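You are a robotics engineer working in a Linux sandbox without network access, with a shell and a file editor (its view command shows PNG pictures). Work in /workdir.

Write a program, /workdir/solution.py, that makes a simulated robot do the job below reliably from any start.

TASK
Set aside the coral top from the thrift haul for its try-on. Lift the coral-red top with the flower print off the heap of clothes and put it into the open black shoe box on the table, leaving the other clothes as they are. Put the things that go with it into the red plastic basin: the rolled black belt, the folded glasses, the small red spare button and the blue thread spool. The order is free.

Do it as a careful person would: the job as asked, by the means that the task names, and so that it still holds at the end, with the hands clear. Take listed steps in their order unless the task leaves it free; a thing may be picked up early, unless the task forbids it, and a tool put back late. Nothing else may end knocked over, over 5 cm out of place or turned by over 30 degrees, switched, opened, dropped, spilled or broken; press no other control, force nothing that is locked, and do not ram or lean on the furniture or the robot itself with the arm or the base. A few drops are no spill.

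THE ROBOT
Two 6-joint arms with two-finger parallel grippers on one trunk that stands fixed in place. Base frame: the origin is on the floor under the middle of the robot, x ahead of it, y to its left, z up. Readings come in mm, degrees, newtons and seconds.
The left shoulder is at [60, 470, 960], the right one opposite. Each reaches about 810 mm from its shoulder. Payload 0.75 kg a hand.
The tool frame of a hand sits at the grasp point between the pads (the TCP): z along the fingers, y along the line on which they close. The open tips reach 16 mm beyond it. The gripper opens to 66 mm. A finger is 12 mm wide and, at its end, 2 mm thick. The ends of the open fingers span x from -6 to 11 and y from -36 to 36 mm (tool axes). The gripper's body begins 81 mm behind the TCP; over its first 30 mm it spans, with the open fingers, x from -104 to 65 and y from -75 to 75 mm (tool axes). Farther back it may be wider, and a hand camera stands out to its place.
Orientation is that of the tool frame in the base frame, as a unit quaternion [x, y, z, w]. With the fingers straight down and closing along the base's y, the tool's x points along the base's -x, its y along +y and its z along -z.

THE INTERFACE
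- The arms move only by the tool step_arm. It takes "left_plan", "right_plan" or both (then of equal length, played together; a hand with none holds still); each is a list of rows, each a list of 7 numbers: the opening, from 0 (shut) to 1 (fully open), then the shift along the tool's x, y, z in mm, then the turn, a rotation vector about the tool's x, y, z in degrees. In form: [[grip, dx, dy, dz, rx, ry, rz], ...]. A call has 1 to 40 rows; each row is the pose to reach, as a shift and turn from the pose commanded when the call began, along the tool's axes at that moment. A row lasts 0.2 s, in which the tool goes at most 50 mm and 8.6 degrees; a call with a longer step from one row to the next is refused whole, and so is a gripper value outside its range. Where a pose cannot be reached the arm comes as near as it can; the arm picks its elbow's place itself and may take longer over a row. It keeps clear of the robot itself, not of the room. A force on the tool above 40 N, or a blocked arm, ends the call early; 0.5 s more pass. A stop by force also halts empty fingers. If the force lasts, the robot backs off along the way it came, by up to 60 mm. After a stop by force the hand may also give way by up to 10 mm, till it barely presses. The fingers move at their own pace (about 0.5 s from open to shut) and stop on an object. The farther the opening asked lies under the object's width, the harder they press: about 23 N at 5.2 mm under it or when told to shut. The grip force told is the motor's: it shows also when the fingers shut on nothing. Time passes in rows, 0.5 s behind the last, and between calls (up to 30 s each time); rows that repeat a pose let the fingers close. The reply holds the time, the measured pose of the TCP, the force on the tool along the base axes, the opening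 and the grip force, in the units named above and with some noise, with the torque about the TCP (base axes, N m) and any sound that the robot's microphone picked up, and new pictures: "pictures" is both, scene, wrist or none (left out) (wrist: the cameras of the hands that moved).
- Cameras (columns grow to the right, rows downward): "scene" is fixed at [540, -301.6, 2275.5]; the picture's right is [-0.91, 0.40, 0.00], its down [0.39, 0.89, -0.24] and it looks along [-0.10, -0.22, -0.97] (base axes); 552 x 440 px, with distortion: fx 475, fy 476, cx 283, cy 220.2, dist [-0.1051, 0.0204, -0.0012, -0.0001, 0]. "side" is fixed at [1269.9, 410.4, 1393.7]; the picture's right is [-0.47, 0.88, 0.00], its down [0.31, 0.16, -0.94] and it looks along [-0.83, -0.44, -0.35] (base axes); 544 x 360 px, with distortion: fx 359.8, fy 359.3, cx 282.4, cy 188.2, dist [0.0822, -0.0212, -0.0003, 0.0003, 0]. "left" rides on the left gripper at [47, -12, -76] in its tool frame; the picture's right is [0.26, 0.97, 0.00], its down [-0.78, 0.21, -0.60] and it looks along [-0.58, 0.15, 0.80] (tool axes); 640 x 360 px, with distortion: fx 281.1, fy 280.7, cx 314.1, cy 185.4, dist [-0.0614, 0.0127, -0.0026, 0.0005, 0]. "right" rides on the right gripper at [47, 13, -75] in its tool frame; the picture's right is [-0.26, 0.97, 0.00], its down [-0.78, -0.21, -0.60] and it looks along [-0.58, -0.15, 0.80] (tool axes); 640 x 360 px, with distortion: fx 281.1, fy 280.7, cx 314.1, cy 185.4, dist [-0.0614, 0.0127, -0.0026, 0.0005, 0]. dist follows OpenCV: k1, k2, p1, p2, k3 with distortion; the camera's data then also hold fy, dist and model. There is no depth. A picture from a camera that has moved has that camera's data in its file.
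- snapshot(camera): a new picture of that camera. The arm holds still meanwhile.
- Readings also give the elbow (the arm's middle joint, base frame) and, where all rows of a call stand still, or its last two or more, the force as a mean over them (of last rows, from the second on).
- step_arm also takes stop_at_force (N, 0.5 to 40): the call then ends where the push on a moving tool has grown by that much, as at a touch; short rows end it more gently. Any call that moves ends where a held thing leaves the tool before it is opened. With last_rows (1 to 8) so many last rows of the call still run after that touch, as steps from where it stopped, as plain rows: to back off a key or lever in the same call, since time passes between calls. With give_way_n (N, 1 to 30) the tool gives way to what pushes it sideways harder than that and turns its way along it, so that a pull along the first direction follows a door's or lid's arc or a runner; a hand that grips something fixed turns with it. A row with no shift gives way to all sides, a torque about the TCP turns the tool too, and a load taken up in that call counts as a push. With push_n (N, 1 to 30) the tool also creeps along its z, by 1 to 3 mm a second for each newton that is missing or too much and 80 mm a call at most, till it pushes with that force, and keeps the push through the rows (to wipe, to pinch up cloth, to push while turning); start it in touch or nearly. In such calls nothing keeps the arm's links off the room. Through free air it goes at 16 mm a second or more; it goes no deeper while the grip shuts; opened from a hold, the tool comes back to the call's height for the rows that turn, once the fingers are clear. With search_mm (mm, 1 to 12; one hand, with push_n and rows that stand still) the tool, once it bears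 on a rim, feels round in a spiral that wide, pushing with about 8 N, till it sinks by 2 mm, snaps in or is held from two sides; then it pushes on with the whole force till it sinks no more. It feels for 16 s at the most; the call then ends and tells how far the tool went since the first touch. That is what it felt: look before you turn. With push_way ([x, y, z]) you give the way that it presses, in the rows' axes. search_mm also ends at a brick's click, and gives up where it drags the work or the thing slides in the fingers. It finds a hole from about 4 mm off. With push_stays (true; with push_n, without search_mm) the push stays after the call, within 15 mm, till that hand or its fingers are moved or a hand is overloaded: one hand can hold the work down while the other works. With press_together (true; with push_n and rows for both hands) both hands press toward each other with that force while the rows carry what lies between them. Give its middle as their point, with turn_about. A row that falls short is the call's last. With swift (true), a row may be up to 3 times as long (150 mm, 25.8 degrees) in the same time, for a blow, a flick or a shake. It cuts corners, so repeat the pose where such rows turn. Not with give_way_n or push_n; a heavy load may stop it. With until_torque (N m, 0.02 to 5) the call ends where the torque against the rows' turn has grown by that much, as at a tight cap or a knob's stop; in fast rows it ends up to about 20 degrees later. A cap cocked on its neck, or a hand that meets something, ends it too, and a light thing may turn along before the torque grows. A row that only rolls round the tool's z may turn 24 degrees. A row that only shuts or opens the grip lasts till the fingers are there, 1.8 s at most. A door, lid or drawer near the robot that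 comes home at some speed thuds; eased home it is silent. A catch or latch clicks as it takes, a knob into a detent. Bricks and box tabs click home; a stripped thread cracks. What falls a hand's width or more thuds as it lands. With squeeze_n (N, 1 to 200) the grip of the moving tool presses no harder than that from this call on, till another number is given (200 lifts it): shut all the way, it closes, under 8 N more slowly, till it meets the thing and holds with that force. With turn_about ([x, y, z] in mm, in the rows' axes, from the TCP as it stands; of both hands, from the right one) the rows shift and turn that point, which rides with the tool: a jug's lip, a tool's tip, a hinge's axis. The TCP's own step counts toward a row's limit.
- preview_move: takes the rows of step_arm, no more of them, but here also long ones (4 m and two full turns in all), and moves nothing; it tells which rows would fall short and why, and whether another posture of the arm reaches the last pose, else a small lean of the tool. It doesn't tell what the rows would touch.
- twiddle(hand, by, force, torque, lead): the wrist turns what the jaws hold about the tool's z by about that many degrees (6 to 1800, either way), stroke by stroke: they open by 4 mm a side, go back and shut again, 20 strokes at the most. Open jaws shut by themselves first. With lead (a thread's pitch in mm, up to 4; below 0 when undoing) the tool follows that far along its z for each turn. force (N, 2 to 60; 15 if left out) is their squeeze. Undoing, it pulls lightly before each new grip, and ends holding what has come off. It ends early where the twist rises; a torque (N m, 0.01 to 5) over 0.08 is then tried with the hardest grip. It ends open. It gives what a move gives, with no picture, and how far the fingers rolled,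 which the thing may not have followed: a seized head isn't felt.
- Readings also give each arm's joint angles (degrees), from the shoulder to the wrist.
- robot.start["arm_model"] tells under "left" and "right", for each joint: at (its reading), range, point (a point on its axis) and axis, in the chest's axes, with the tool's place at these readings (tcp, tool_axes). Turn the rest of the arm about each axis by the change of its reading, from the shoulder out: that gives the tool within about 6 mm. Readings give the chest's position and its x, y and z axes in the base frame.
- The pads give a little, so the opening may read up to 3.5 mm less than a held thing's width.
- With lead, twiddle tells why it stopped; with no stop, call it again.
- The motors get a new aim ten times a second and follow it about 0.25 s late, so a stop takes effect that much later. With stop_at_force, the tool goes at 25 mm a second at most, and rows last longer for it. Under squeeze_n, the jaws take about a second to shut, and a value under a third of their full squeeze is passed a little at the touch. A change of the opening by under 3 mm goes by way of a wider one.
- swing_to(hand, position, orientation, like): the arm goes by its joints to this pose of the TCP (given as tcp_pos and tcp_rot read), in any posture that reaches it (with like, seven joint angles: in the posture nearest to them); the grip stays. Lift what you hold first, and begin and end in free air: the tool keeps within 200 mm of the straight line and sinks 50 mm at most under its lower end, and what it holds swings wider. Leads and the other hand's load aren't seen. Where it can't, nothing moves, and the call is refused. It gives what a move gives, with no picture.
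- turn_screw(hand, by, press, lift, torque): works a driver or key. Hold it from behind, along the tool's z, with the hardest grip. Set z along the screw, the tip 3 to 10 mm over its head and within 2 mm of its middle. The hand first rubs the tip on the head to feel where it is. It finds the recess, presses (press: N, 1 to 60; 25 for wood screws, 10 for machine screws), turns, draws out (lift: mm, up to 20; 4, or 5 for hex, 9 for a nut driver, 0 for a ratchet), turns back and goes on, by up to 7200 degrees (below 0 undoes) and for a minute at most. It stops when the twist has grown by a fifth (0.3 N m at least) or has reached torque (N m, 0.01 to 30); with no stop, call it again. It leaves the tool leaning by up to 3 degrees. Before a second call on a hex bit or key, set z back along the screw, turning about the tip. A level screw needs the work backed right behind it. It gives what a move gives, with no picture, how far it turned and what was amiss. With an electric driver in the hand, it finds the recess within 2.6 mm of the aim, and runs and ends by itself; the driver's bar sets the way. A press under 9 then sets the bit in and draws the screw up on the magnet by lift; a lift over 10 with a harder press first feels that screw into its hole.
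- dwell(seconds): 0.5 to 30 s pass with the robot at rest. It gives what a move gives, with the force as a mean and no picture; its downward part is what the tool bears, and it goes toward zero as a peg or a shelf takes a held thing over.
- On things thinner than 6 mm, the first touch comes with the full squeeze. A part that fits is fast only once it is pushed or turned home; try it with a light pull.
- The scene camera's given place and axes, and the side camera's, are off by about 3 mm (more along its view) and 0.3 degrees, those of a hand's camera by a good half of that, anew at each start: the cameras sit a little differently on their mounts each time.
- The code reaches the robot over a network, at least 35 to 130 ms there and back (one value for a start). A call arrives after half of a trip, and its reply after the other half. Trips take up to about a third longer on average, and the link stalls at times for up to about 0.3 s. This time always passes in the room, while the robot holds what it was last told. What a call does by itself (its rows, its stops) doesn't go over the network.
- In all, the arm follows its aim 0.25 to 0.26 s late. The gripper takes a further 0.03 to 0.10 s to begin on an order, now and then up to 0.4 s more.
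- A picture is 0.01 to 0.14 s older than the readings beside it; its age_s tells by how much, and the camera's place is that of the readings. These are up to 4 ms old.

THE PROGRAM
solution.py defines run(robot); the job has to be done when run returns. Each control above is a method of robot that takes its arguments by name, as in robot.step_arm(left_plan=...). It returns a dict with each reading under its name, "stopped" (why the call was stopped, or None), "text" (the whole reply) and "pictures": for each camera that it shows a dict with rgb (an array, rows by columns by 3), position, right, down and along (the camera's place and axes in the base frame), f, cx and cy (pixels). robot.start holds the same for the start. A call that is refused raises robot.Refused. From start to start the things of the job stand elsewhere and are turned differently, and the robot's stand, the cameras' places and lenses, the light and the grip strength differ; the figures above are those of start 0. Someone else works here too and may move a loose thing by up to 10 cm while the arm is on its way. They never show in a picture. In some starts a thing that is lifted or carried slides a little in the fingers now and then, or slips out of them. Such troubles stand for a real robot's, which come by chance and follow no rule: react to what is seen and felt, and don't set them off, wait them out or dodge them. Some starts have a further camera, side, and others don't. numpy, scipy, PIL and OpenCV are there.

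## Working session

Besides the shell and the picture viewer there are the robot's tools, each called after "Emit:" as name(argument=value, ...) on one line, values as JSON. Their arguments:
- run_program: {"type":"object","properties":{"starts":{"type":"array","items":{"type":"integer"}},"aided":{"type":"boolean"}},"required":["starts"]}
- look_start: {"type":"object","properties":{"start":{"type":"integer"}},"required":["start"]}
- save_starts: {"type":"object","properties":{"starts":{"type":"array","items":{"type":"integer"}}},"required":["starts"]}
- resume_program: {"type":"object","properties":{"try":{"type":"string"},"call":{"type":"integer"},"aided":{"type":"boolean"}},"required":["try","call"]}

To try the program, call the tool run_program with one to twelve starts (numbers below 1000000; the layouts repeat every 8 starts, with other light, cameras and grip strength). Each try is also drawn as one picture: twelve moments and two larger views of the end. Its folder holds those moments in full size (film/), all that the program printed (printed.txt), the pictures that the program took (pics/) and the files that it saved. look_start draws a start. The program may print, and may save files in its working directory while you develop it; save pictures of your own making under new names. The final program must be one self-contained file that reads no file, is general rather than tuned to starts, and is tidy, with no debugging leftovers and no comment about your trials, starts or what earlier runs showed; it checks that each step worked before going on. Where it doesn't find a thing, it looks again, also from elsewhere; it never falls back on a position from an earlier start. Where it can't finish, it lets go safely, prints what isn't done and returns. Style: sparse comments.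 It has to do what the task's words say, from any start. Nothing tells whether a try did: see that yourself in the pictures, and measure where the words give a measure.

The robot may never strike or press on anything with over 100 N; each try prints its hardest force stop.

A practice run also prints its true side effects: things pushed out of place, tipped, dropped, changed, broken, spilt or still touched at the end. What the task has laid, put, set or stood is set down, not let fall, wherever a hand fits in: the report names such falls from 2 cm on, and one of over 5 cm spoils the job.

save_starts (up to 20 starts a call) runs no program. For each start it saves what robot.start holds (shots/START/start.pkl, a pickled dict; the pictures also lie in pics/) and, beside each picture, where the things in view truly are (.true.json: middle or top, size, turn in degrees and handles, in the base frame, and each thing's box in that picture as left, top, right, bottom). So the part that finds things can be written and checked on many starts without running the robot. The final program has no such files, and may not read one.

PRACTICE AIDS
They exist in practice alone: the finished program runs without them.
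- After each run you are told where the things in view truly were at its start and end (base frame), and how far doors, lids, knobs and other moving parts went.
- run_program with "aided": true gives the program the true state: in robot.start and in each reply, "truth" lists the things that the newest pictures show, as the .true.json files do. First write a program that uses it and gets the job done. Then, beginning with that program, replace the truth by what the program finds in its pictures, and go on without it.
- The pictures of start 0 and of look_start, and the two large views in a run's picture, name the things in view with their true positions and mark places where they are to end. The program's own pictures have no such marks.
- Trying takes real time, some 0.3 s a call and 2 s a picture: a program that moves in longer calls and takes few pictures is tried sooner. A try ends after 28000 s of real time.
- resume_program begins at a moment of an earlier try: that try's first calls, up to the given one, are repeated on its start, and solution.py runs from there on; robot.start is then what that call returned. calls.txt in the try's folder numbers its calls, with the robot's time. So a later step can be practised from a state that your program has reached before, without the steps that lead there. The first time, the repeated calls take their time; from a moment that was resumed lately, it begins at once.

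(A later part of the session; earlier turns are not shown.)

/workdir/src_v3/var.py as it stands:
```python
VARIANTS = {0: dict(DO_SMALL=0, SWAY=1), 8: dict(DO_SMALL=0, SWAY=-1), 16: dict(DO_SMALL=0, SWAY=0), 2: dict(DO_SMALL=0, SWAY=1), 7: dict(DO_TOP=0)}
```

```bash
cd /workdir && wc -l src/*.py && cat build.sh final.sh && cat src/e_job.py
```

```text
  103 src/a_geo.py
  300 src/b_see.py
  244 src/c_arm.py
  160 src/d_plan.py
   59 src/dbg.py
  548 src/e_job.py
   20 src/p_survey.py
    4 src/var.py
 1438 total
#!/bin/bash
# usage: build.sh part... ; concatenates into solution.py
cd /workdir/src && cat "$@" > /workdir/solution.py && python3 -m py_compile /workdir/solution.py && echo built
#!/bin/bash
cd /workdir/src && cat a_geo.py b_see.py c_arm.py d_plan.py e_job.py | grep -v '^ *\(dbg\|peek\)(' > /workdir/solution.py && python3 -m py_compile /workdir/solution.py && ! grep -n 'dbg\|peek' /workdir/solution.py && echo final built

# ---------------------------------------------------------------- the job

SMALL = ('button', 'belt', 'spool', 'glasses')
SQUEEZE = {'button': 7, 'belt': 200, 'spool': 20, 'glasses': 12}
SAG, SHUT = 16.0, 2.8


class Job:
    def __init__(self, robot):
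        self.robot = robot
        self.troubles = (Trouble, robot.Refused)
        self.arms = [Arm(robot, side) for side in ('left', 'right')]
        self.outward, self.way = 0.0, 1.0
        self.scene_shift = np.zeros(3)
        self.basin = self.box = self.top = self.heap = self.fruit = None
        self.lying, self.contents = {}, {}
        self.held = self.load = None
        self.tried, self.boxed = [], False

    # -- finding things

    def scene(self):
        view = View(self.robot.snapshot(camera='scene')['pictures']['scene'])
        for arm in self.arms:
            arm.hide_from(view)
        view.tone, view.eye = view.table_tone(), view.eye + self.scene_shift
        return view

    def without_vessels(self, views):
        hulls = [self.basin.points(self.basin.body())] + ([self.box.points(np.vstack([BOX_CORNERS, self.box.body()]))] if self.box else [])
        return [view.without(hulls, 3) for view in views]

    def without_reds(self, views):
        hulls = [self.basin.points(self.basin.body())] + ([] if self.fruit is None else [np.vstack([self.fruit + 40 * UP, self.fruit - 40 * UP])])
        return [view.without(hulls, 5) for view in views]

    def spot_top(self, view):
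        top = find_top(self.without_reds([view]), at_height(self.basin.place, TABLE + 100), 1200, least=15000)
        self.top = self.top if top is None else top

    def spot_large_things(self, view):
        """Looks for basin, box and top where they aren't known yet, and tells whether all are now."""
        self.basin = self.basin or search([view], 'basin', np.array([500.0, 0, 0]), 1300, step=1.5)
        if self.basin:
            self.box = self.box or search([view], 'box', self.basin.place, 800, step=1.5)
            if self.top is None:
                self.spot_top(view)
        return self.basin and self.box and self.top is not None

    def get_bearings(self):
        """Finds the large things from above, else with the arms swung aside, else from the hands; and chooses the arm."""
        found, views = self.spot_large_things(self.scene()), []
        for swing in (50, -30, 10):
            if not found:
                for arm in self.arms:
                    arm.travel([[swing * np.sign(arm.shoulder[1]), 330, 1100, 0, -15, 0]], pictures='wrist')
                    views.append(arm.view())
                found = self.spot_large_things(self.scene())
        for view in views:
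            view.tone = view.table_tone()
            found = found or self.spot_large_things(view)
        if not self.basin:
            raise Trouble('the basin is nowhere to be seen')
        self.arm = min(self.arms, key=lambda arm: apart(arm.shoulder, self.basin.place))
        self.outward = bearing(self.basin.place - self.arm.shoulder)
        crowded = self.box.place if self.box else self.arm.shoulder * [1, 0, 1]
        self.way = np.sign(wrap(self.outward - bearing((crowded if self.top is None else middle_of(self.top)) - self.arm.shoulder)))

    def station(self, angle, radius, height, lean=0, spin=0):
        """Polar coordinates of a place to look from, with the angle counted from the basin toward the free table."""
        return [self.outward + self.way * angle, radius, TABLE + height, 0, -lean, self.way * spin]

    def sweep(self, stations):
        replies = []
        for station in stations:
            self.arm.travel([self.station(*station)], pictures='wrist')
            replies.append(self.arm.reply)
        return replies

    def look_over(self, stations):
        self.arm.opening = FULL_GAP
        self.move(*self.arm.from_polar(self.station(*stations[0])))
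        return [self.arm.view(reply) for reply in self.sweep(stations)]

    def survey(self):
        """Looks over the free table, which also tells how the arm's readings are off."""
        replies = self.sweep([(angle, 330, 270) for angle in (0, 15, 30, 45)])
        scene = self.scene()
        self.box = search([scene], 'box', self.basin.place, 800, step=1.5) or self.box
        self.spot_top(scene)
        self.heap = None if self.top is None else middle_of(self.top)
        self.fruit = find_fruit(self.without_vessels([scene])[0], self.basin.place, self.heap)
        for aside in (0, 10, 20):
            replies += self.sweep([(38 + aside, 440, 210, -15, 25), (30 + aside, 400, 200, 20), (25 + aside, 540, 200, 12, -20),
                                   (15 + aside, 470, 210, -15, -25), (aside, 480, 240)])
            ties = self.arm.calibrate(replies)
            dbg('cal', ties, self.arm.error)
            if ties > 120:
                break
        else:
            raise Trouble("the hand's pictures do not agree with each other")
        views = [self.arm.view(reply) for reply in replies]
        from_above, from_near = locate([scene], 'basin', self.basin.place, 50, 1.5), locate(views, 'basin', self.basin.place, 50)
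        dbg('basin', from_above.place, from_above.score, from_near.place, from_near.score, from_near.seen)
        if min(from_above.score, from_near.score) > GOOD['basin'][0]:
            self.scene_shift = from_near.place - from_above.place
            scene.eye = scene.eye + self.scene_shift
        self.basin = from_near if from_near.score > GOOD['basin'][0] else from_above
        if self.box:
            self.box = locate([scene, *views], 'box', self.box.place + self.scene_shift, 20, 1.5)
            dbg('box', self.box.place, self.box.yaw, self.box.score)
        self.lying = {name: self.spot(views, name) for name in SMALL}

    def in_the_open(self, place):
        return (180 < apart(place, self.arm.shoulder) < 800 and apart(place, self.basin.place) > BASIN_FLOOR + 8
                and (self.fruit is None or apart(place, self.fruit).min() > 45)
                and (self.heap is None or apart(place, self.heap) > 280)
                and not (self.box and (abs((place - self.box.place) @ turn('z', self.box.yaw)) < BOX_CORNERS[0])[:2].all()))

    def spot(self, views, name):
        centre = self.arm.shoulder + 450 * heading(self.outward + 25 * self.way)
        thing = search(self.without_vessels(views), name, centre, 520, self.in_the_open)
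        dbg('spot', name, thing and (thing.place, thing.yaw, thing.shape.pose, thing.score, thing.seen))
        return thing

    def hunt(self, name):
        """Looks for a thing over the whole table within reach, and last from above."""
        for stations in ([(angle, 330, 270) for angle in (0, 15, 30, 45)],
                         [(angle, 480, 250) for angle in (60, 45, 30, 15, 0, -15)],
                         [(angle, 260, 230, -15) for angle in (-15, 10, 35, 60, 80)]):
            thing = self.spot(self.look_over(stations), name)
            if thing:
                return thing
        return self.spot([self.scene()], name)

    def views_of(self, place, height, offsets):
        """Pictures of a place from an upright hand that stands back from it toward the shoulder, and aside."""
        arm, views = self.arm, []
        for back, aside in offsets:
            radius = np.clip(apart(place, arm.shoulder) - back, 220, 555)
            p, R = arm.from_polar([bearing(place - arm.shoulder) + np.degrees(aside / radius), radius, TABLE + height, 0, 0, 0])
            self.move(p + UP * max(self.ground().rise(carried(p, R, self.outline()), 18) + SAG, 0), R, pictures='wrist')
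            views.append(arm.view(load=self.load))
        return views

    def inspect(self, name, hunts=2):
        """A close look at a thing, wherever it has got to."""
        thing = self.lying.get(name)
        for _ in range(5):
            if not thing and hunts:
                thing, hunts = self.hunt(name), hunts - 1
            if not thing:
                break
            views = self.views_of(thing.place, 145, [(85, 20), (25, -20)])
            self.follow_vessels(views)
            views = self.without_vessels(views)
            for other, known in self.lying.items():
                if known and other != name:
                    self.lying[other] = self.follow(views, other, known)
            fit = locate(views, name, thing.place, 125)
            dbg('inspect', name, fit.place, fit.yaw, fit.shape.pose, fit.score, fit.seen)
            if fit.score < GOOD[name][0] or fit.seen < 0.5 or not self.in_the_open(fit.place):
                thing = None
            elif apart(fit.place, thing.place) > 25:
                thing = fit
            else:
                self.lying[name] = with_buckle(views, fit) if name == 'belt' else fit
                return self.lying[name], views
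        self.lying[name] = None
        raise Trouble('it is nowhere to be seen')

    def follow(self, views, name, known):
        """Where a thing that may lie in the way is now, as far as the views tell."""
        still = slide(views, known.shape, known.place, 10, [known.yaw], 1.0)
        if still.seen < 0.8 or still.score > GOOD[name][0] * 0.8:
            return known
        fit = locate(views, name, known.place, 110)
        return fit if fit.score > GOOD[name][0] and self.in_the_open(fit.place) else known

    def follow_box(self, views):
        still = slide(views, self.box.shape, self.box.place, 9, [self.box.yaw], 1.5)
        dbg('box still', still.place - self.box.place, still.score, still.seen)
        if still.seen > 0.8 and still.score < 1.5 * GOOD['box'][0]:
            fit = locate(views, 'box', self.box.place, 130, 1.5)
            dbg('box anew', fit.place - self.box.place, fit.score, fit.seen)
            if fit.seen > 0.8 and fit.score > max(GOOD['box'][0], still.score + 0.12):
                self.box = fit

    def follow_vessels(self, views):
        """Makes sure of where box and basin stand. Tells whether the arm had to go and look."""
        views = [self.scene(), *views]
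        if self.box:
            self.follow_box(views[:1])
        still = slide(views, self.basin.shape, self.basin.place, 12, [0], 1.0)
        dbg('basin still', still.place - self.basin.place, still.score, still.seen)
        if still.score > GOOD['basin'][0] and apart(still.place, self.basin.place) < (6 if still.seen > 0.8 else 9):
            return False
        fit = locate(views, 'basin', self.basin.place, 130, 1.5)
        near = fit.place if fit.score > GOOD['basin'][0] else self.basin.place
        fit = locate(self.views_of(near, 230, [(190, 60), (190, -60)]) + [self.scene()], 'basin', near, 130)
        dbg('basin anew', fit.place - self.basin.place, fit.score, fit.seen)
        if fit.score < GOOD['basin'][0]:
            raise Trouble('the basin is no longer to be seen')
        shift = fit.place - self.basin.place
        if length(shift) > 4:
            self.contents = {name: replace(thing, place=thing.place + shift) for name, thing in self.contents.items()}
            self.basin = fit
        return True

    # -- moving among things

    def ground(self, without=None):
        ground = Ground(self.arm.shoulder)
        ground.add_basin(self.basin.place)
        if self.box:
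            ground.add_box(self.box)
        if self.heap is not None and without != 'top':
            ground.add(at_height(self.heap, 0) + ring(230, TABLE + 125))
        if self.fruit is not None:
            ground.add(self.fruit + 60 * UP)
            ground.add(at_height(self.fruit.mean(0), 0) + ring(152, TABLE + 122))
        for name, thing in [*self.lying.items(), *self.contents.items()]:
            if thing and name != without:
                ground.add_thing(name, thing)
        return ground

    def outline(self):
        points = hand_points(self.arm.opening if self.load is None else self.arm.gap)
        return points if self.load is None else np.vstack([points, self.load])

    def move(self, p, R, drop=0.0, pace=42.0, **options):
        """Travels to a pose by the way that need go least high, and comes down on it by at least drop."""
        arm, ground = self.arm, self.ground()
        if not arm.aim_known:
            arm.regain_aim()
        start, end = arm.polar(*arm.pose()), arm.polar(p, R)
        first, last, ways = start.copy(), end.copy(), []
        first[2] = last[2] = TABLE + 140
        for detour, between in ((0, []), (8, [np.r_[first[0], last[1:]]]), (8, [np.r_[last[0], first[1:]]])):
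            way = [first, *between, last]
            poses = [arm.from_polar(first)] + [pose for a, b in zip(way, way[1:]) for pose in arm.leg(a, b, 15)]
            over = first[2] + ground.rise(carried(*map(np.array, zip(*poses)), self.outline()), 18).max() + SAG + 6
            ways.append((max(over, end[2] + drop) + detour, detour, way))
        cost, detour, way = min(ways, key=lambda way: way[0])
        way = np.array(way)
        way[:, 2] = cost - detour
        way[0, 2] = max(way[0, 2], start[2])
        arm.travel([*way, end], pace, **options)

    def lower(self, p, R, step=12.0):
        """Goes straight down to a pose in short steps. Returns how far above it the hand was held up."""
        arm, balks = self.arm, 0
        while (height := arm.pose()[0][2] - p[2]) > 2 and balks < 2:
            down = min(height / np.ceil(height / step), 6 if balks else step)
            arm.lead([(p + (height - down) * UP, R)], 7)
            balks = balks + 1 if p[2] + height - arm.pose()[0][2] < 0.4 * down else 0
            balks += 2 * (arm.upward_force > 15)
        return height if height > 2 else 0.0

    def check_hold(self, least=SHUT, most=FULL_GAP):
        if not least < self.arm.gap < most:
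            raise Trouble('it is not in the fingers')

    def recover(self, name):
        """After a mishap: notes what has left the fingers, frees them, and rises."""
        arm = self.arm
        if self.held and (arm.gap < SHUT or 'left the tool' in arm.reply['text']):
            place = arm.pose()[0]
            if name in SMALL and apart(place, self.basin.place) < BASIN_RIM - 15:
                self.contents[name], self.lying[name] = replace(self.held[0], place=at_height(place, BASIN_FLOOR_Z)), None
            elif name in SMALL:
                self.lying[name] = replace(self.held[0], place=at_height(place, TABLE))
            self.held = self.load = None
        if not self.held and arm.opening < arm.gap + 3:
            arm.grip(max(arm.gap + 14, 30))
        if not arm.aim_known:
            arm.regain_aim()
        arm.rise(max(TABLE + (130 if name in SMALL else 220) - arm.pose()[0][2], 10))

    def attempt(self, step, name):
        try:
            return step(name)
        except self.troubles as trouble:
            print(f'{name}: {trouble}')
            dbg(f'{name}: {trouble}')
        for _ in range(3):
            with suppress(*self.troubles):
                return self.recover(name)

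    # -- the small things

    def release_for(self, name, thing, grips):
        spots = spots_in_basin(name, thing, self.basin.place, self.contents, self.outward)
        cost, i, release = best_release(self.arm, self.ground(without=name), thing, grips, spots)
        dbg('plan', name, 'pick', grips.cost[i], self.arm.polar(*grips[i].on(thing.place, thing.yaw)), 'total', cost, 'release', release.place - self.basin.place, self.arm.polar(*grips[i].on(release.place, release.yaw)))
        if not np.isfinite(cost) or release.place[2] > BASIN_RIM_Z - 10:
            raise Trouble('there is no way to set it down in the basin')
        return grips[[i]], release

    def choose_grip(self, name, thing):
        grips = grips_for(name, thing)
        grips.cost = pick_costs(self.arm, self.ground(without=name), thing, grips)
        order = np.argsort(grips.cost)
        order = order[grips.cost[order] < BLOCKED]
        if not len(order):
            raise Trouble('the hand has no way to it')
        if not grips.firm[order[0]]:
            return grips[order[:1]]
        order = order[grips.firm[order]]
        leans = grips.R[order, 2, 0].round(2)
        few = np.concatenate([order[leans == lean][:1 if name == 'button' else 24] for lean in np.unique(leans)])
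        return self.release_for(name, thing, grips[few])[0]

    def pick(self, name):
        arm = self.arm
        arm.opening = FULL_GAP
        thing, views = self.inspect(name)
        grip = self.choose_grip(name, thing)
        p, R = grip[0].on(thing.place, thing.yaw)
        arm.opening = grip.opening
        self.move(at_height(p, TABLE + thing.body()[:, 2].max() + TIP + 30), R, drop=40, pictures='wrist')
        last = self.without_vessels([arm.view()])
        check = slide(last, thing.shape, thing.place, 24, [thing.yaw], 1.0)
        dbg('check', check.place - thing.place, check.score, check.seen)
        if check.seen > 0.3 and (check.score < 0.5 * GOOD[name][0] or apart(check.place, thing.place) > 12):
            raise Trouble('it has moved')
        thing = replace(thing, place=slide(views + last, thing.shape, thing.place, 6, [thing.yaw], 1.0).place)
        p, R = grip[0].on(thing.place, thing.yaw)
        if name == 'button':
            if self.lower(p + 6 * UP, R) or self.touch_table(p):
                raise Trouble('the fingers met something beside it')
        elif self.lower(p, R) > (11 if name == 'belt' else 7):
            raise Trouble('the fingers came down on it')
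        miss = arm.pose()[0] - p
        dbg('at grip', miss)
        peek(self, 'before grip', name)
        if name == 'button':
            arm.grip(grip.width - 0.7, squeeze_n=200)
        arm.grip(0, squeeze_n=SQUEEZE[name])
        peek(self, 'gripped', name)
        if not grip.firm[0]:
            return self.drag(name, thing, grip)
        self.check_hold(0.55 * grip.width, min(1.2 * grip.width + 2, grip.opening - 4))
        grip.p[0] += (miss - R[:, 1] * (miss @ R[:, 1])) @ turn('z', thing.yaw)
        if name == 'belt' and thing.shape.pose == 'flat':
            grip.p[0, :2] *= (BELT_OUTER - arm.gap / 2) / length(grip.p[0, :2])
        self.held, self.load, self.lying[name] = (thing, grip), (thing.body() - grip.p[0]) @ grip.R[0], None
        arm.rise(45)
        peek(self, 'lifted', name)
        self.check_hold()

    def touch_table(self, p):
        """Lowers the fingertips until they just meet the table. Tells whether something else stopped them sooner."""
        arm, gap, lags = self.arm, self.arm.gap, []
        for _ in range(8):
            lags.append(arm.reading()[0][2] - arm.aim[0][2])
            height, held_up = arm.pose()[0][2] - p[2], lags[-1] - min(lags)
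            if held_up > (2.2 if height < 2 else 3.5 if height < 5 else 6) or (height < 5 and abs(arm.gap - gap) > 0.35):
                break
            arm.play([(arm.aim[0] - 2.5 * UP, arm.aim[1])] * 2)
        dbg('touch', arm.pose()[0] - p)
        return height > 7

    def drag(self, name, thing, grip):
        """Draws a thing away from what keeps the hand from a firm grip."""
        arm, ground, (p, R) = self.arm, self.ground(without=name), self.arm.pose()
        self.check_hold()
        shifts = 45 * heading(bearing(-np.sign(R[2, 1]) * R[:, 1]) + np.array([0, 25, -25, 50, -50]))
        points = np.vstack([thing.points(thing.body()), carried(p, R, hand_points(grip.opening))])
        shift = shifts[ground.rise(points + shifts[:, None], 10).clip(3).argmin()]
        arm.lead([(p + shift + UP, R)], 6)
        arm.grip(grip.opening)
        peek(self, 'dragged', name)
        self.lying[name] = replace(thing, place=thing.place + shift)
        arm.rise(60, 10)

    def set_down(self, name):
        arm, (thing, grip) = self.arm, self.held
        for look in (True, True, False):
            release = self.release_for(name, thing, grip)[1]
            p, R = grip[0].on(release.place, release.yaw)
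            self.move(p + (BASIN_RIM_Z + SAG + 8 - release.place[2]) * UP, R, pace=30)
            self.check_hold()
            if not (look and self.follow_vessels([arm.look(self.load)])):
                break
        arm.lead([(p + max(BASIN_FLOOR_Z + 66 - release.place[2], 24) * UP, R)])
        self.check_hold()
        short = self.lower(p, R)
        dbg('release', arm.pose()[0] - p, short, release.place)
        peek(self, 'down', name, 'basin')
        self.held = self.load = None
        self.contents[name] = replace(release, place=at_height(release.place + arm.pose()[0] - p, BASIN_FLOOR_Z + short))
        arm.grip(max(grip.parting, arm.gap + 8))
        arm.rise(75, 10)
        peek(self, 'left', name, 'basin')

    def put_back(self, name):
        thing, grip = self.held
        p, R = grip[0].on(thing.place, thing.yaw)
        with suppress(*self.troubles):
            self.move(p + 50 * UP, R)
            self.lower(p, R)
        self.held, self.load, self.lying[name] = None, None, thing
        self.arm.grip(grip.opening)
        self.arm.rise(75, 10)

    def check_table(self, _):
        """Looks over the table once more: what still lies there is not in the basin."""
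        views = self.look_over([(angle, 380, 270) for angle in (0, 15, 30, 45)])
        self.lying = {name: self.spot(views, name) for name in SMALL}
        for name in list(self.contents):
            with suppress(Trouble):
                self.inspect(name, hunts=0)
                del self.contents[name]

    def fill_basin(self):
        """Brings each small thing over; one that is hard to get is tried again when the others are out of its way."""
        for _ in range(3):
            for name in np.repeat(SMALL, 3).tolist():
                if name not in self.contents:
                    self.attempt(self.pick, name)
                for step in (self.set_down, self.set_down, self.set_down, self.put_back):
                    if self.held:
                        self.attempt(step, name)
            self.attempt(self.check_table, 'table')
            if len(self.contents) == len(SMALL):
                break

    # -- the top

    def inspect_top(self):
        """Finds the top's height and outline from close by."""
        arm, views = self.arm, []
        middle = middle_of(self.top)
        radius = np.clip(apart(middle, arm.shoulder) - 190, 220, 530)
        for aside, out in ((60, 0), (-60, 0), (0, 40)):
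            self.move(*arm.from_polar([bearing(middle - arm.shoulder) + np.degrees(aside / radius), radius + out, TABLE + 310, 0, -20, 0]), pictures='wrist')
            views += self.without_reds([arm.view()])
        height, score = print_height(views, middle, 70)
        top = find_top(views, at_height(middle, height - 12), 300, 2.0)
        dbg('top', middle, height, score, None if top is None else middle_of(top))
        if top is None or score < 0.3:
            raise Trouble('it is not where it was seen')
        self.top = top

    def take_top(self, name):
        arm = self.arm
        arm.opening = FULL_GAP
        self.inspect_top()
        p, R, inward = grip_on_top(arm, self.ground(without=name), self.top, self.box, self.tried)
        dbg('grip on top', p, arm.polar(p, R), inward)
        self.move(p - 115 * R[:, 2], R, pictures='wrist')
        near = find_top(self.without_reds([arm.view()]), at_height(p, self.top[0, 2]), 220, 1.5, 2000)
        edge = np.zeros((0, 3)) if near is None else along_outline(near, 2) - p
        shift = min(edge[abs(edge @ np.cross(UP, inward)) < 8] @ inward + TOP_BITE, default=np.inf)
        dbg('edge shift', shift)
        self.tried.append(p)
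        if abs(shift) > 28:
            raise Trouble('its edge is not where it was seen')
        p = p + shift * inward
        arm.lead([(p + 62 * UP, R)])
        arm.lead([(p + 35 * UP, R), (p, R)], 12)
        arm.grip(0, squeeze_n=200)
        self.check_hold()
        self.held = (p, R, np.sign(inward @ R[:, 1]))
        over = arm.polar(at_height(0.7 * middle_of(self.top) + 0.3 * self.box.place, BOX_RIM_Z + TOP_HANG), R)
        over[1] = min(over[1], 560)
        arm.travel([arm.leaning(arm.polar(*arm.pose()) + [0, 0, 130, 0, 0, 0]), arm.leaning(over)], 35)
        peek(self, 'lifted', 'top')
        self.check_hold()

    def lay_top(self, _):
        """Lets the top's lower end down by one long wall of the box, and lays the rest over toward the other."""
        arm = self.arm
        self.follow_box([self.scene()])
        here = arm.polar(*arm.pose())
        R = min((hand_frame(self.box.yaw + flip) for flip in (0, 180)), key=lambda R: abs(arm.polar(self.box.place, R)[5] - here[5]))
        high, touching, low = (arm.leaning(arm.polar(at_height(self.box.place + offset * self.held[2] * R[:, 1], z), R))
                               for offset, z in ((20, BOX_RIM_Z + TOP_HANG), (20, BOX_FLOOR_Z + 260), (-18, BOX_FLOOR_Z + 65)))
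        arm.travel([arm.leaning(np.r_[here[:2], high[2], here[3:]])] * int(here[2] < high[2] - 30) + [high], 30)
        peek(self, 'over', 'top', 'box')
        self.check_hold()
        arm.travel([touching, low], 25)
        peek(self, 'down', 'top', 'box')
        self.held = None
        arm.grip(45)
        arm.rise(130, 25)
        peek(self, 'left', 'top', 'box')

    def put_top_back(self, _):
        p, R, _ = self.held
        with suppress(*self.troubles):
            self.arm.travel([self.arm.leaning(self.arm.polar(p + height * UP, R)) for height in (TOP_HANG, 20)], 25)
        self.held = None
        self.arm.grip(FULL_GAP)
        self.arm.rise(130, 25)

    def check_box(self, _):
        """Looks from the hand and from above whether coral shows inside the box's rim, and nowhere round it."""
        self.arm.opening = FULL_GAP
        views = self.views_of(self.box.place, 330, [(60, 0)])
        self.move(*self.arm.from_polar(self.station(40, 350, 300)))
        views = self.without_reds([*views, self.scene()])
        self.follow_box(views[1:])
        rim = self.box.points(BOX_CORNERS + 10 * np.sign(BOX_CORNERS) + (BOX_RIM_Z - TABLE) * UP)
        inside = any(find_top([view], middle_of(rim), 170) is not None for view in views)
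        self.boxed = inside and all(find_top([view.without([rim], 2)], middle_of(rim), 330, least=800) is None for view in views)
        dbg('boxed', inside, [[len(c) * 9 for c in blobs([view.without([rim], 2)], coral, middle_of(rim), 330, 3.0, 24)] for view in views])
        if not self.boxed:
            self.spot_top(views[1])

    def fill_box(self):
        for station in ((45, 330, 270), (80, 260, 300)):
            if not self.box or self.top is None:
                self.spot_large_things(*self.look_over([station]))
                self.spot_large_things(self.scene())
        if not self.box or self.top is None:
            raise Trouble(f"the {'top' if self.box else 'box'} is nowhere to be seen")
        self.spot_top(self.scene())
        for _ in range(5):
            beyond = length(along_outline(self.top, 10) - self.arm.shoulder).min() - self.arm.span
            if beyond > 0:
                raise Trouble(f'the top lies {beyond:.0f} mm beyond the reach of the arm')
            self.attempt(self.take_top, 'top')
            for step in (self.lay_top, self.lay_top, self.lay_top, self.put_top_back):
                if self.held:
                    self.attempt(step, 'top')
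            self.attempt(self.check_box, 'top')
            if self.boxed:
                break

    def report(self):
        undone = [f'the {name} into the basin' for name in SMALL if name not in self.contents] + ['the top into the box'] * (not self.boxed)
        print('Not done: ' + ', '.join(undone) + '.' if undone else 'Done.')


def run(robot):
    job = Job(robot)
    try:
        job.get_bearings()
        job.survey()
        job.fill_basin()
        job.fill_box()
    except job.troubles as trouble:
        print(trouble)
    job.report()
```

```bash
cd /workdir && cat w/t_large.py; cat src/var.py; cat src/dbg.py
```

```text
import sys,time; sys.path.insert(0,'/workdir/w')
from replay import *
from util import load,truth
out=[]
for s in range(40):
    st=load(s); T=truth(s); f=Fake(st); f.Refused=KeyError; f.snapshot=lambda camera: st
    job=Job(f); sc=job.scene(); ok=job.spot_large_things(sc)
    if not ok: out.append(f'{s}:MISS{bool(job.basin),bool(job.box),job.top is not None}'); continue
    heap=middle_of(job.top); fr=find_fruit(job.without_vessels([sc])[0],job.basin.place,heap)
    e=lambda p,n: apart(p,T[n]['centre'])
    job.fruit=fr; job.heap=heap; job.arm=min(job.arms,key=lambda a:apart(a.shoulder,job.basin.place)); g=job.ground()
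    h=g.rise((job.basin.place+ring(75,0))[None],2)[0]
    out.append(f"{s}:{e(job.basin.place,'red plastic basin'):.0f},{e(job.box.place,'shoe box'):.0f},{e(heap,'coral print fleece top'):.0f},f{apart(fr.mean(0),job.basin.place):.0f}/{apart(fr,job.basin.place).min():.0f},h{h:.0f}" if fr is not None else f'{s}:nofruit')
print(' '.join(out))
_fb, _fx = Job.fill_basin, Job.fill_box
Job.fill_basin = lambda self: DO_SMALL and _fb(self)
Job.fill_box = lambda self: DO_TOP and _fx(self)
VARIANTS = {}

# ---- dev harness
import pickle as _pk, time as _tm, traceback as _tb
np.set_printoptions(suppress=True, precision=1, linewidth=200)
_OUT = open('out.txt', 'w')
_LOG = []
def dbg(*a):
    print(*a, file=_OUT, flush=True)
class _Proxy:
    def __init__(s, robot):
        s._r = robot; s.start = robot.start; s.Refused = robot.Refused; s.n = 0
        _LOG.append(('start', {}, dict(robot.start)))
    def __getattr__(s, name):
        f = getattr(s._r, name)
        def call(**kw):
            t0 = _tm.time(); r = f(**kw); s.n += 1
            _LOG.append((name, kw, dict(r)))
            side = 'left' if 'left_plan' in kw or kw.get('hand') == 'left' or kw.get('camera') == 'left' else 'right'
            rows = kw.get(side + '_plan', [])
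            if name != 'snapshot':
                a = ARMS.get(side); e = ''
                if a is not None and rows:
                    aim = a.aim[0] + a.aim[1] @ np.array(rows[-1][1:4]); e = np.array(r[side + '_tcp_pos']) - aim
                f3 = lambda v, d=0: ','.join(f'{x:.{d}f}' for x in v)
                miss = a.as_true(*a.reading(r))[0] - WANT.pop(side) if side in WANT else []
                dbg(f"  #{s.n} n{len(rows)} t{r['t']:.0f} p={f3(a.as_true(*a.reading(r))[0])} miss={f3(miss,1)} lag={f3(e)} F={f3(r[side+'_wrist_force'])} g={r[side+'_finger_gap']}/{r[side+'_grasp_force']:.0f}", ('SLOW %.0f' % (_tm.time()-t0)) if _tm.time()-t0 > 15 else '', ('STOP ' + str(r['stopped'])) if r['stopped'] else '', *[l[:200] for l in r['text'].split('\n') if any(w in l for w in ('thud', 'short', 'click', 'sound'))])
            else:
                dbg(f"  #{s.n} snap {kw['camera']}")
            return r
        return call
ARMS = {}
_arm_init = Arm.__init__
def _init(self, robot, side):
    _arm_init(self, robot, side); ARMS[side] = self
Arm.__init__ = _init
WANT = {}
_lead = Arm.lead
def _lead2(self, poses, *a, **k):
    WANT[self.side] = poses[-1][0]; _lead(self, poses, *a, **k)
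Arm.lead = _lead2
KEYS = dict(belt='rolled belt', spool='thread spool', glasses='folded glasses', button='button', basin='red plastic basin', box='shoe box', top='coral print fleece top')
def peek(job, tag, *names):
    if 'truth' not in job.robot.start: return
    r = job.robot.snapshot(camera=job.arm.side)
    dbg('   PEEK', tag, *[f"{n}:{[int(x) for x in t['centre']]} y{t.get('yaw')} t{t.get('tilt')} z{t.get('foot_top_z')}" for n in names for t in r['truth'] if t['name'] == KEYS[n]])
def side_view(job):
    if 'side' in job.robot.start['pictures']: job.robot.snapshot(camera='side')
IDS = {(540.0, -301.6, 2275.5): 0, (905.4, 276.8, 2024.4): 1, (515.9, 502.7, 2029.2): 2, (455.3, 319.5, 2138.5): 3, (573.1, 294.8, 2087.3): 4, (766.6, -512.3, 2214.5): 5, (932.3, 541.4, 2339.6): 6, (768.3, -152.7, 2193.3): 7, (518.1, -668.2, 2249.9): 8, (586.0, 578.1, 2030.2): 9, (464.1, 697.4, 2332.6): 10, (670.9, 604.9, 2059.1): 11, (582.3, -83.3, 2067.4): 12, (431.1, -304.1, 2293.2): 13, (333.7, 502.7, 2046.7): 14, (586.3, -419.1, 2262.1): 15, (319.5, -492.6, 2288.2): 16, (613.2, 579.1, 2026.9): 17, (313.7, 487.6, 2030.0): 18, (837.7, 471.0, 2051.2): 19, (368.7, 403.6, 2065.4): 20, (377.7, -262.5, 2295.2): 21, (588.8, 491.0, 2056.6): 22, (561.9, -834.5, 2189.5): 23, (95.0, -448.3, 2281.7): 24, (734.4, 526.2, 2024.4): 25, (720.8, 310.4, 2040.7): 26, (235.7, 422.4, 2104.2): 27, (646.2, -112.6, 2052.8): 28, (571.1, -539.4, 2265.7): 29, (225.4, 460.7, 2037.8): 30, (708.4, -448.2, 2232.0): 31, (771.9, -504.2, 2201.5): 32, (535.8, 348.3, 2095.8): 33, (707.6, 413.2, 2023.6): 34, (532.5, 6.8, 2117.4): 35, (551.2, 327.3, 2084.4): 36, (353.7, -474.2, 2289.3): 37, (347.0, 554.0, 2031.3): 38, (703.7, -329.7, 2234.0): 39}
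DO_SMALL = DO_TOP = 1
VARIANTS = {}
_run = run
def run(robot):
    v = VARIANTS.get(IDS.get(tuple(round(float(x), 1) for x in robot.start['pictures']['scene']['position'])), {}); globals().update(v); dbg('variant', v)
    try:
        _run(_Proxy(robot))
    except Exception:
        dbg(_tb.format_exc()); print(_tb.format_exc()[-600:])
    _pk.dump(_LOG, open('log.pkl', 'wb'))
    _pk.dump({k: (a.error, a.tone) for k, a in ARMS.items()}, open('cal.pkl', 'wb'))
```

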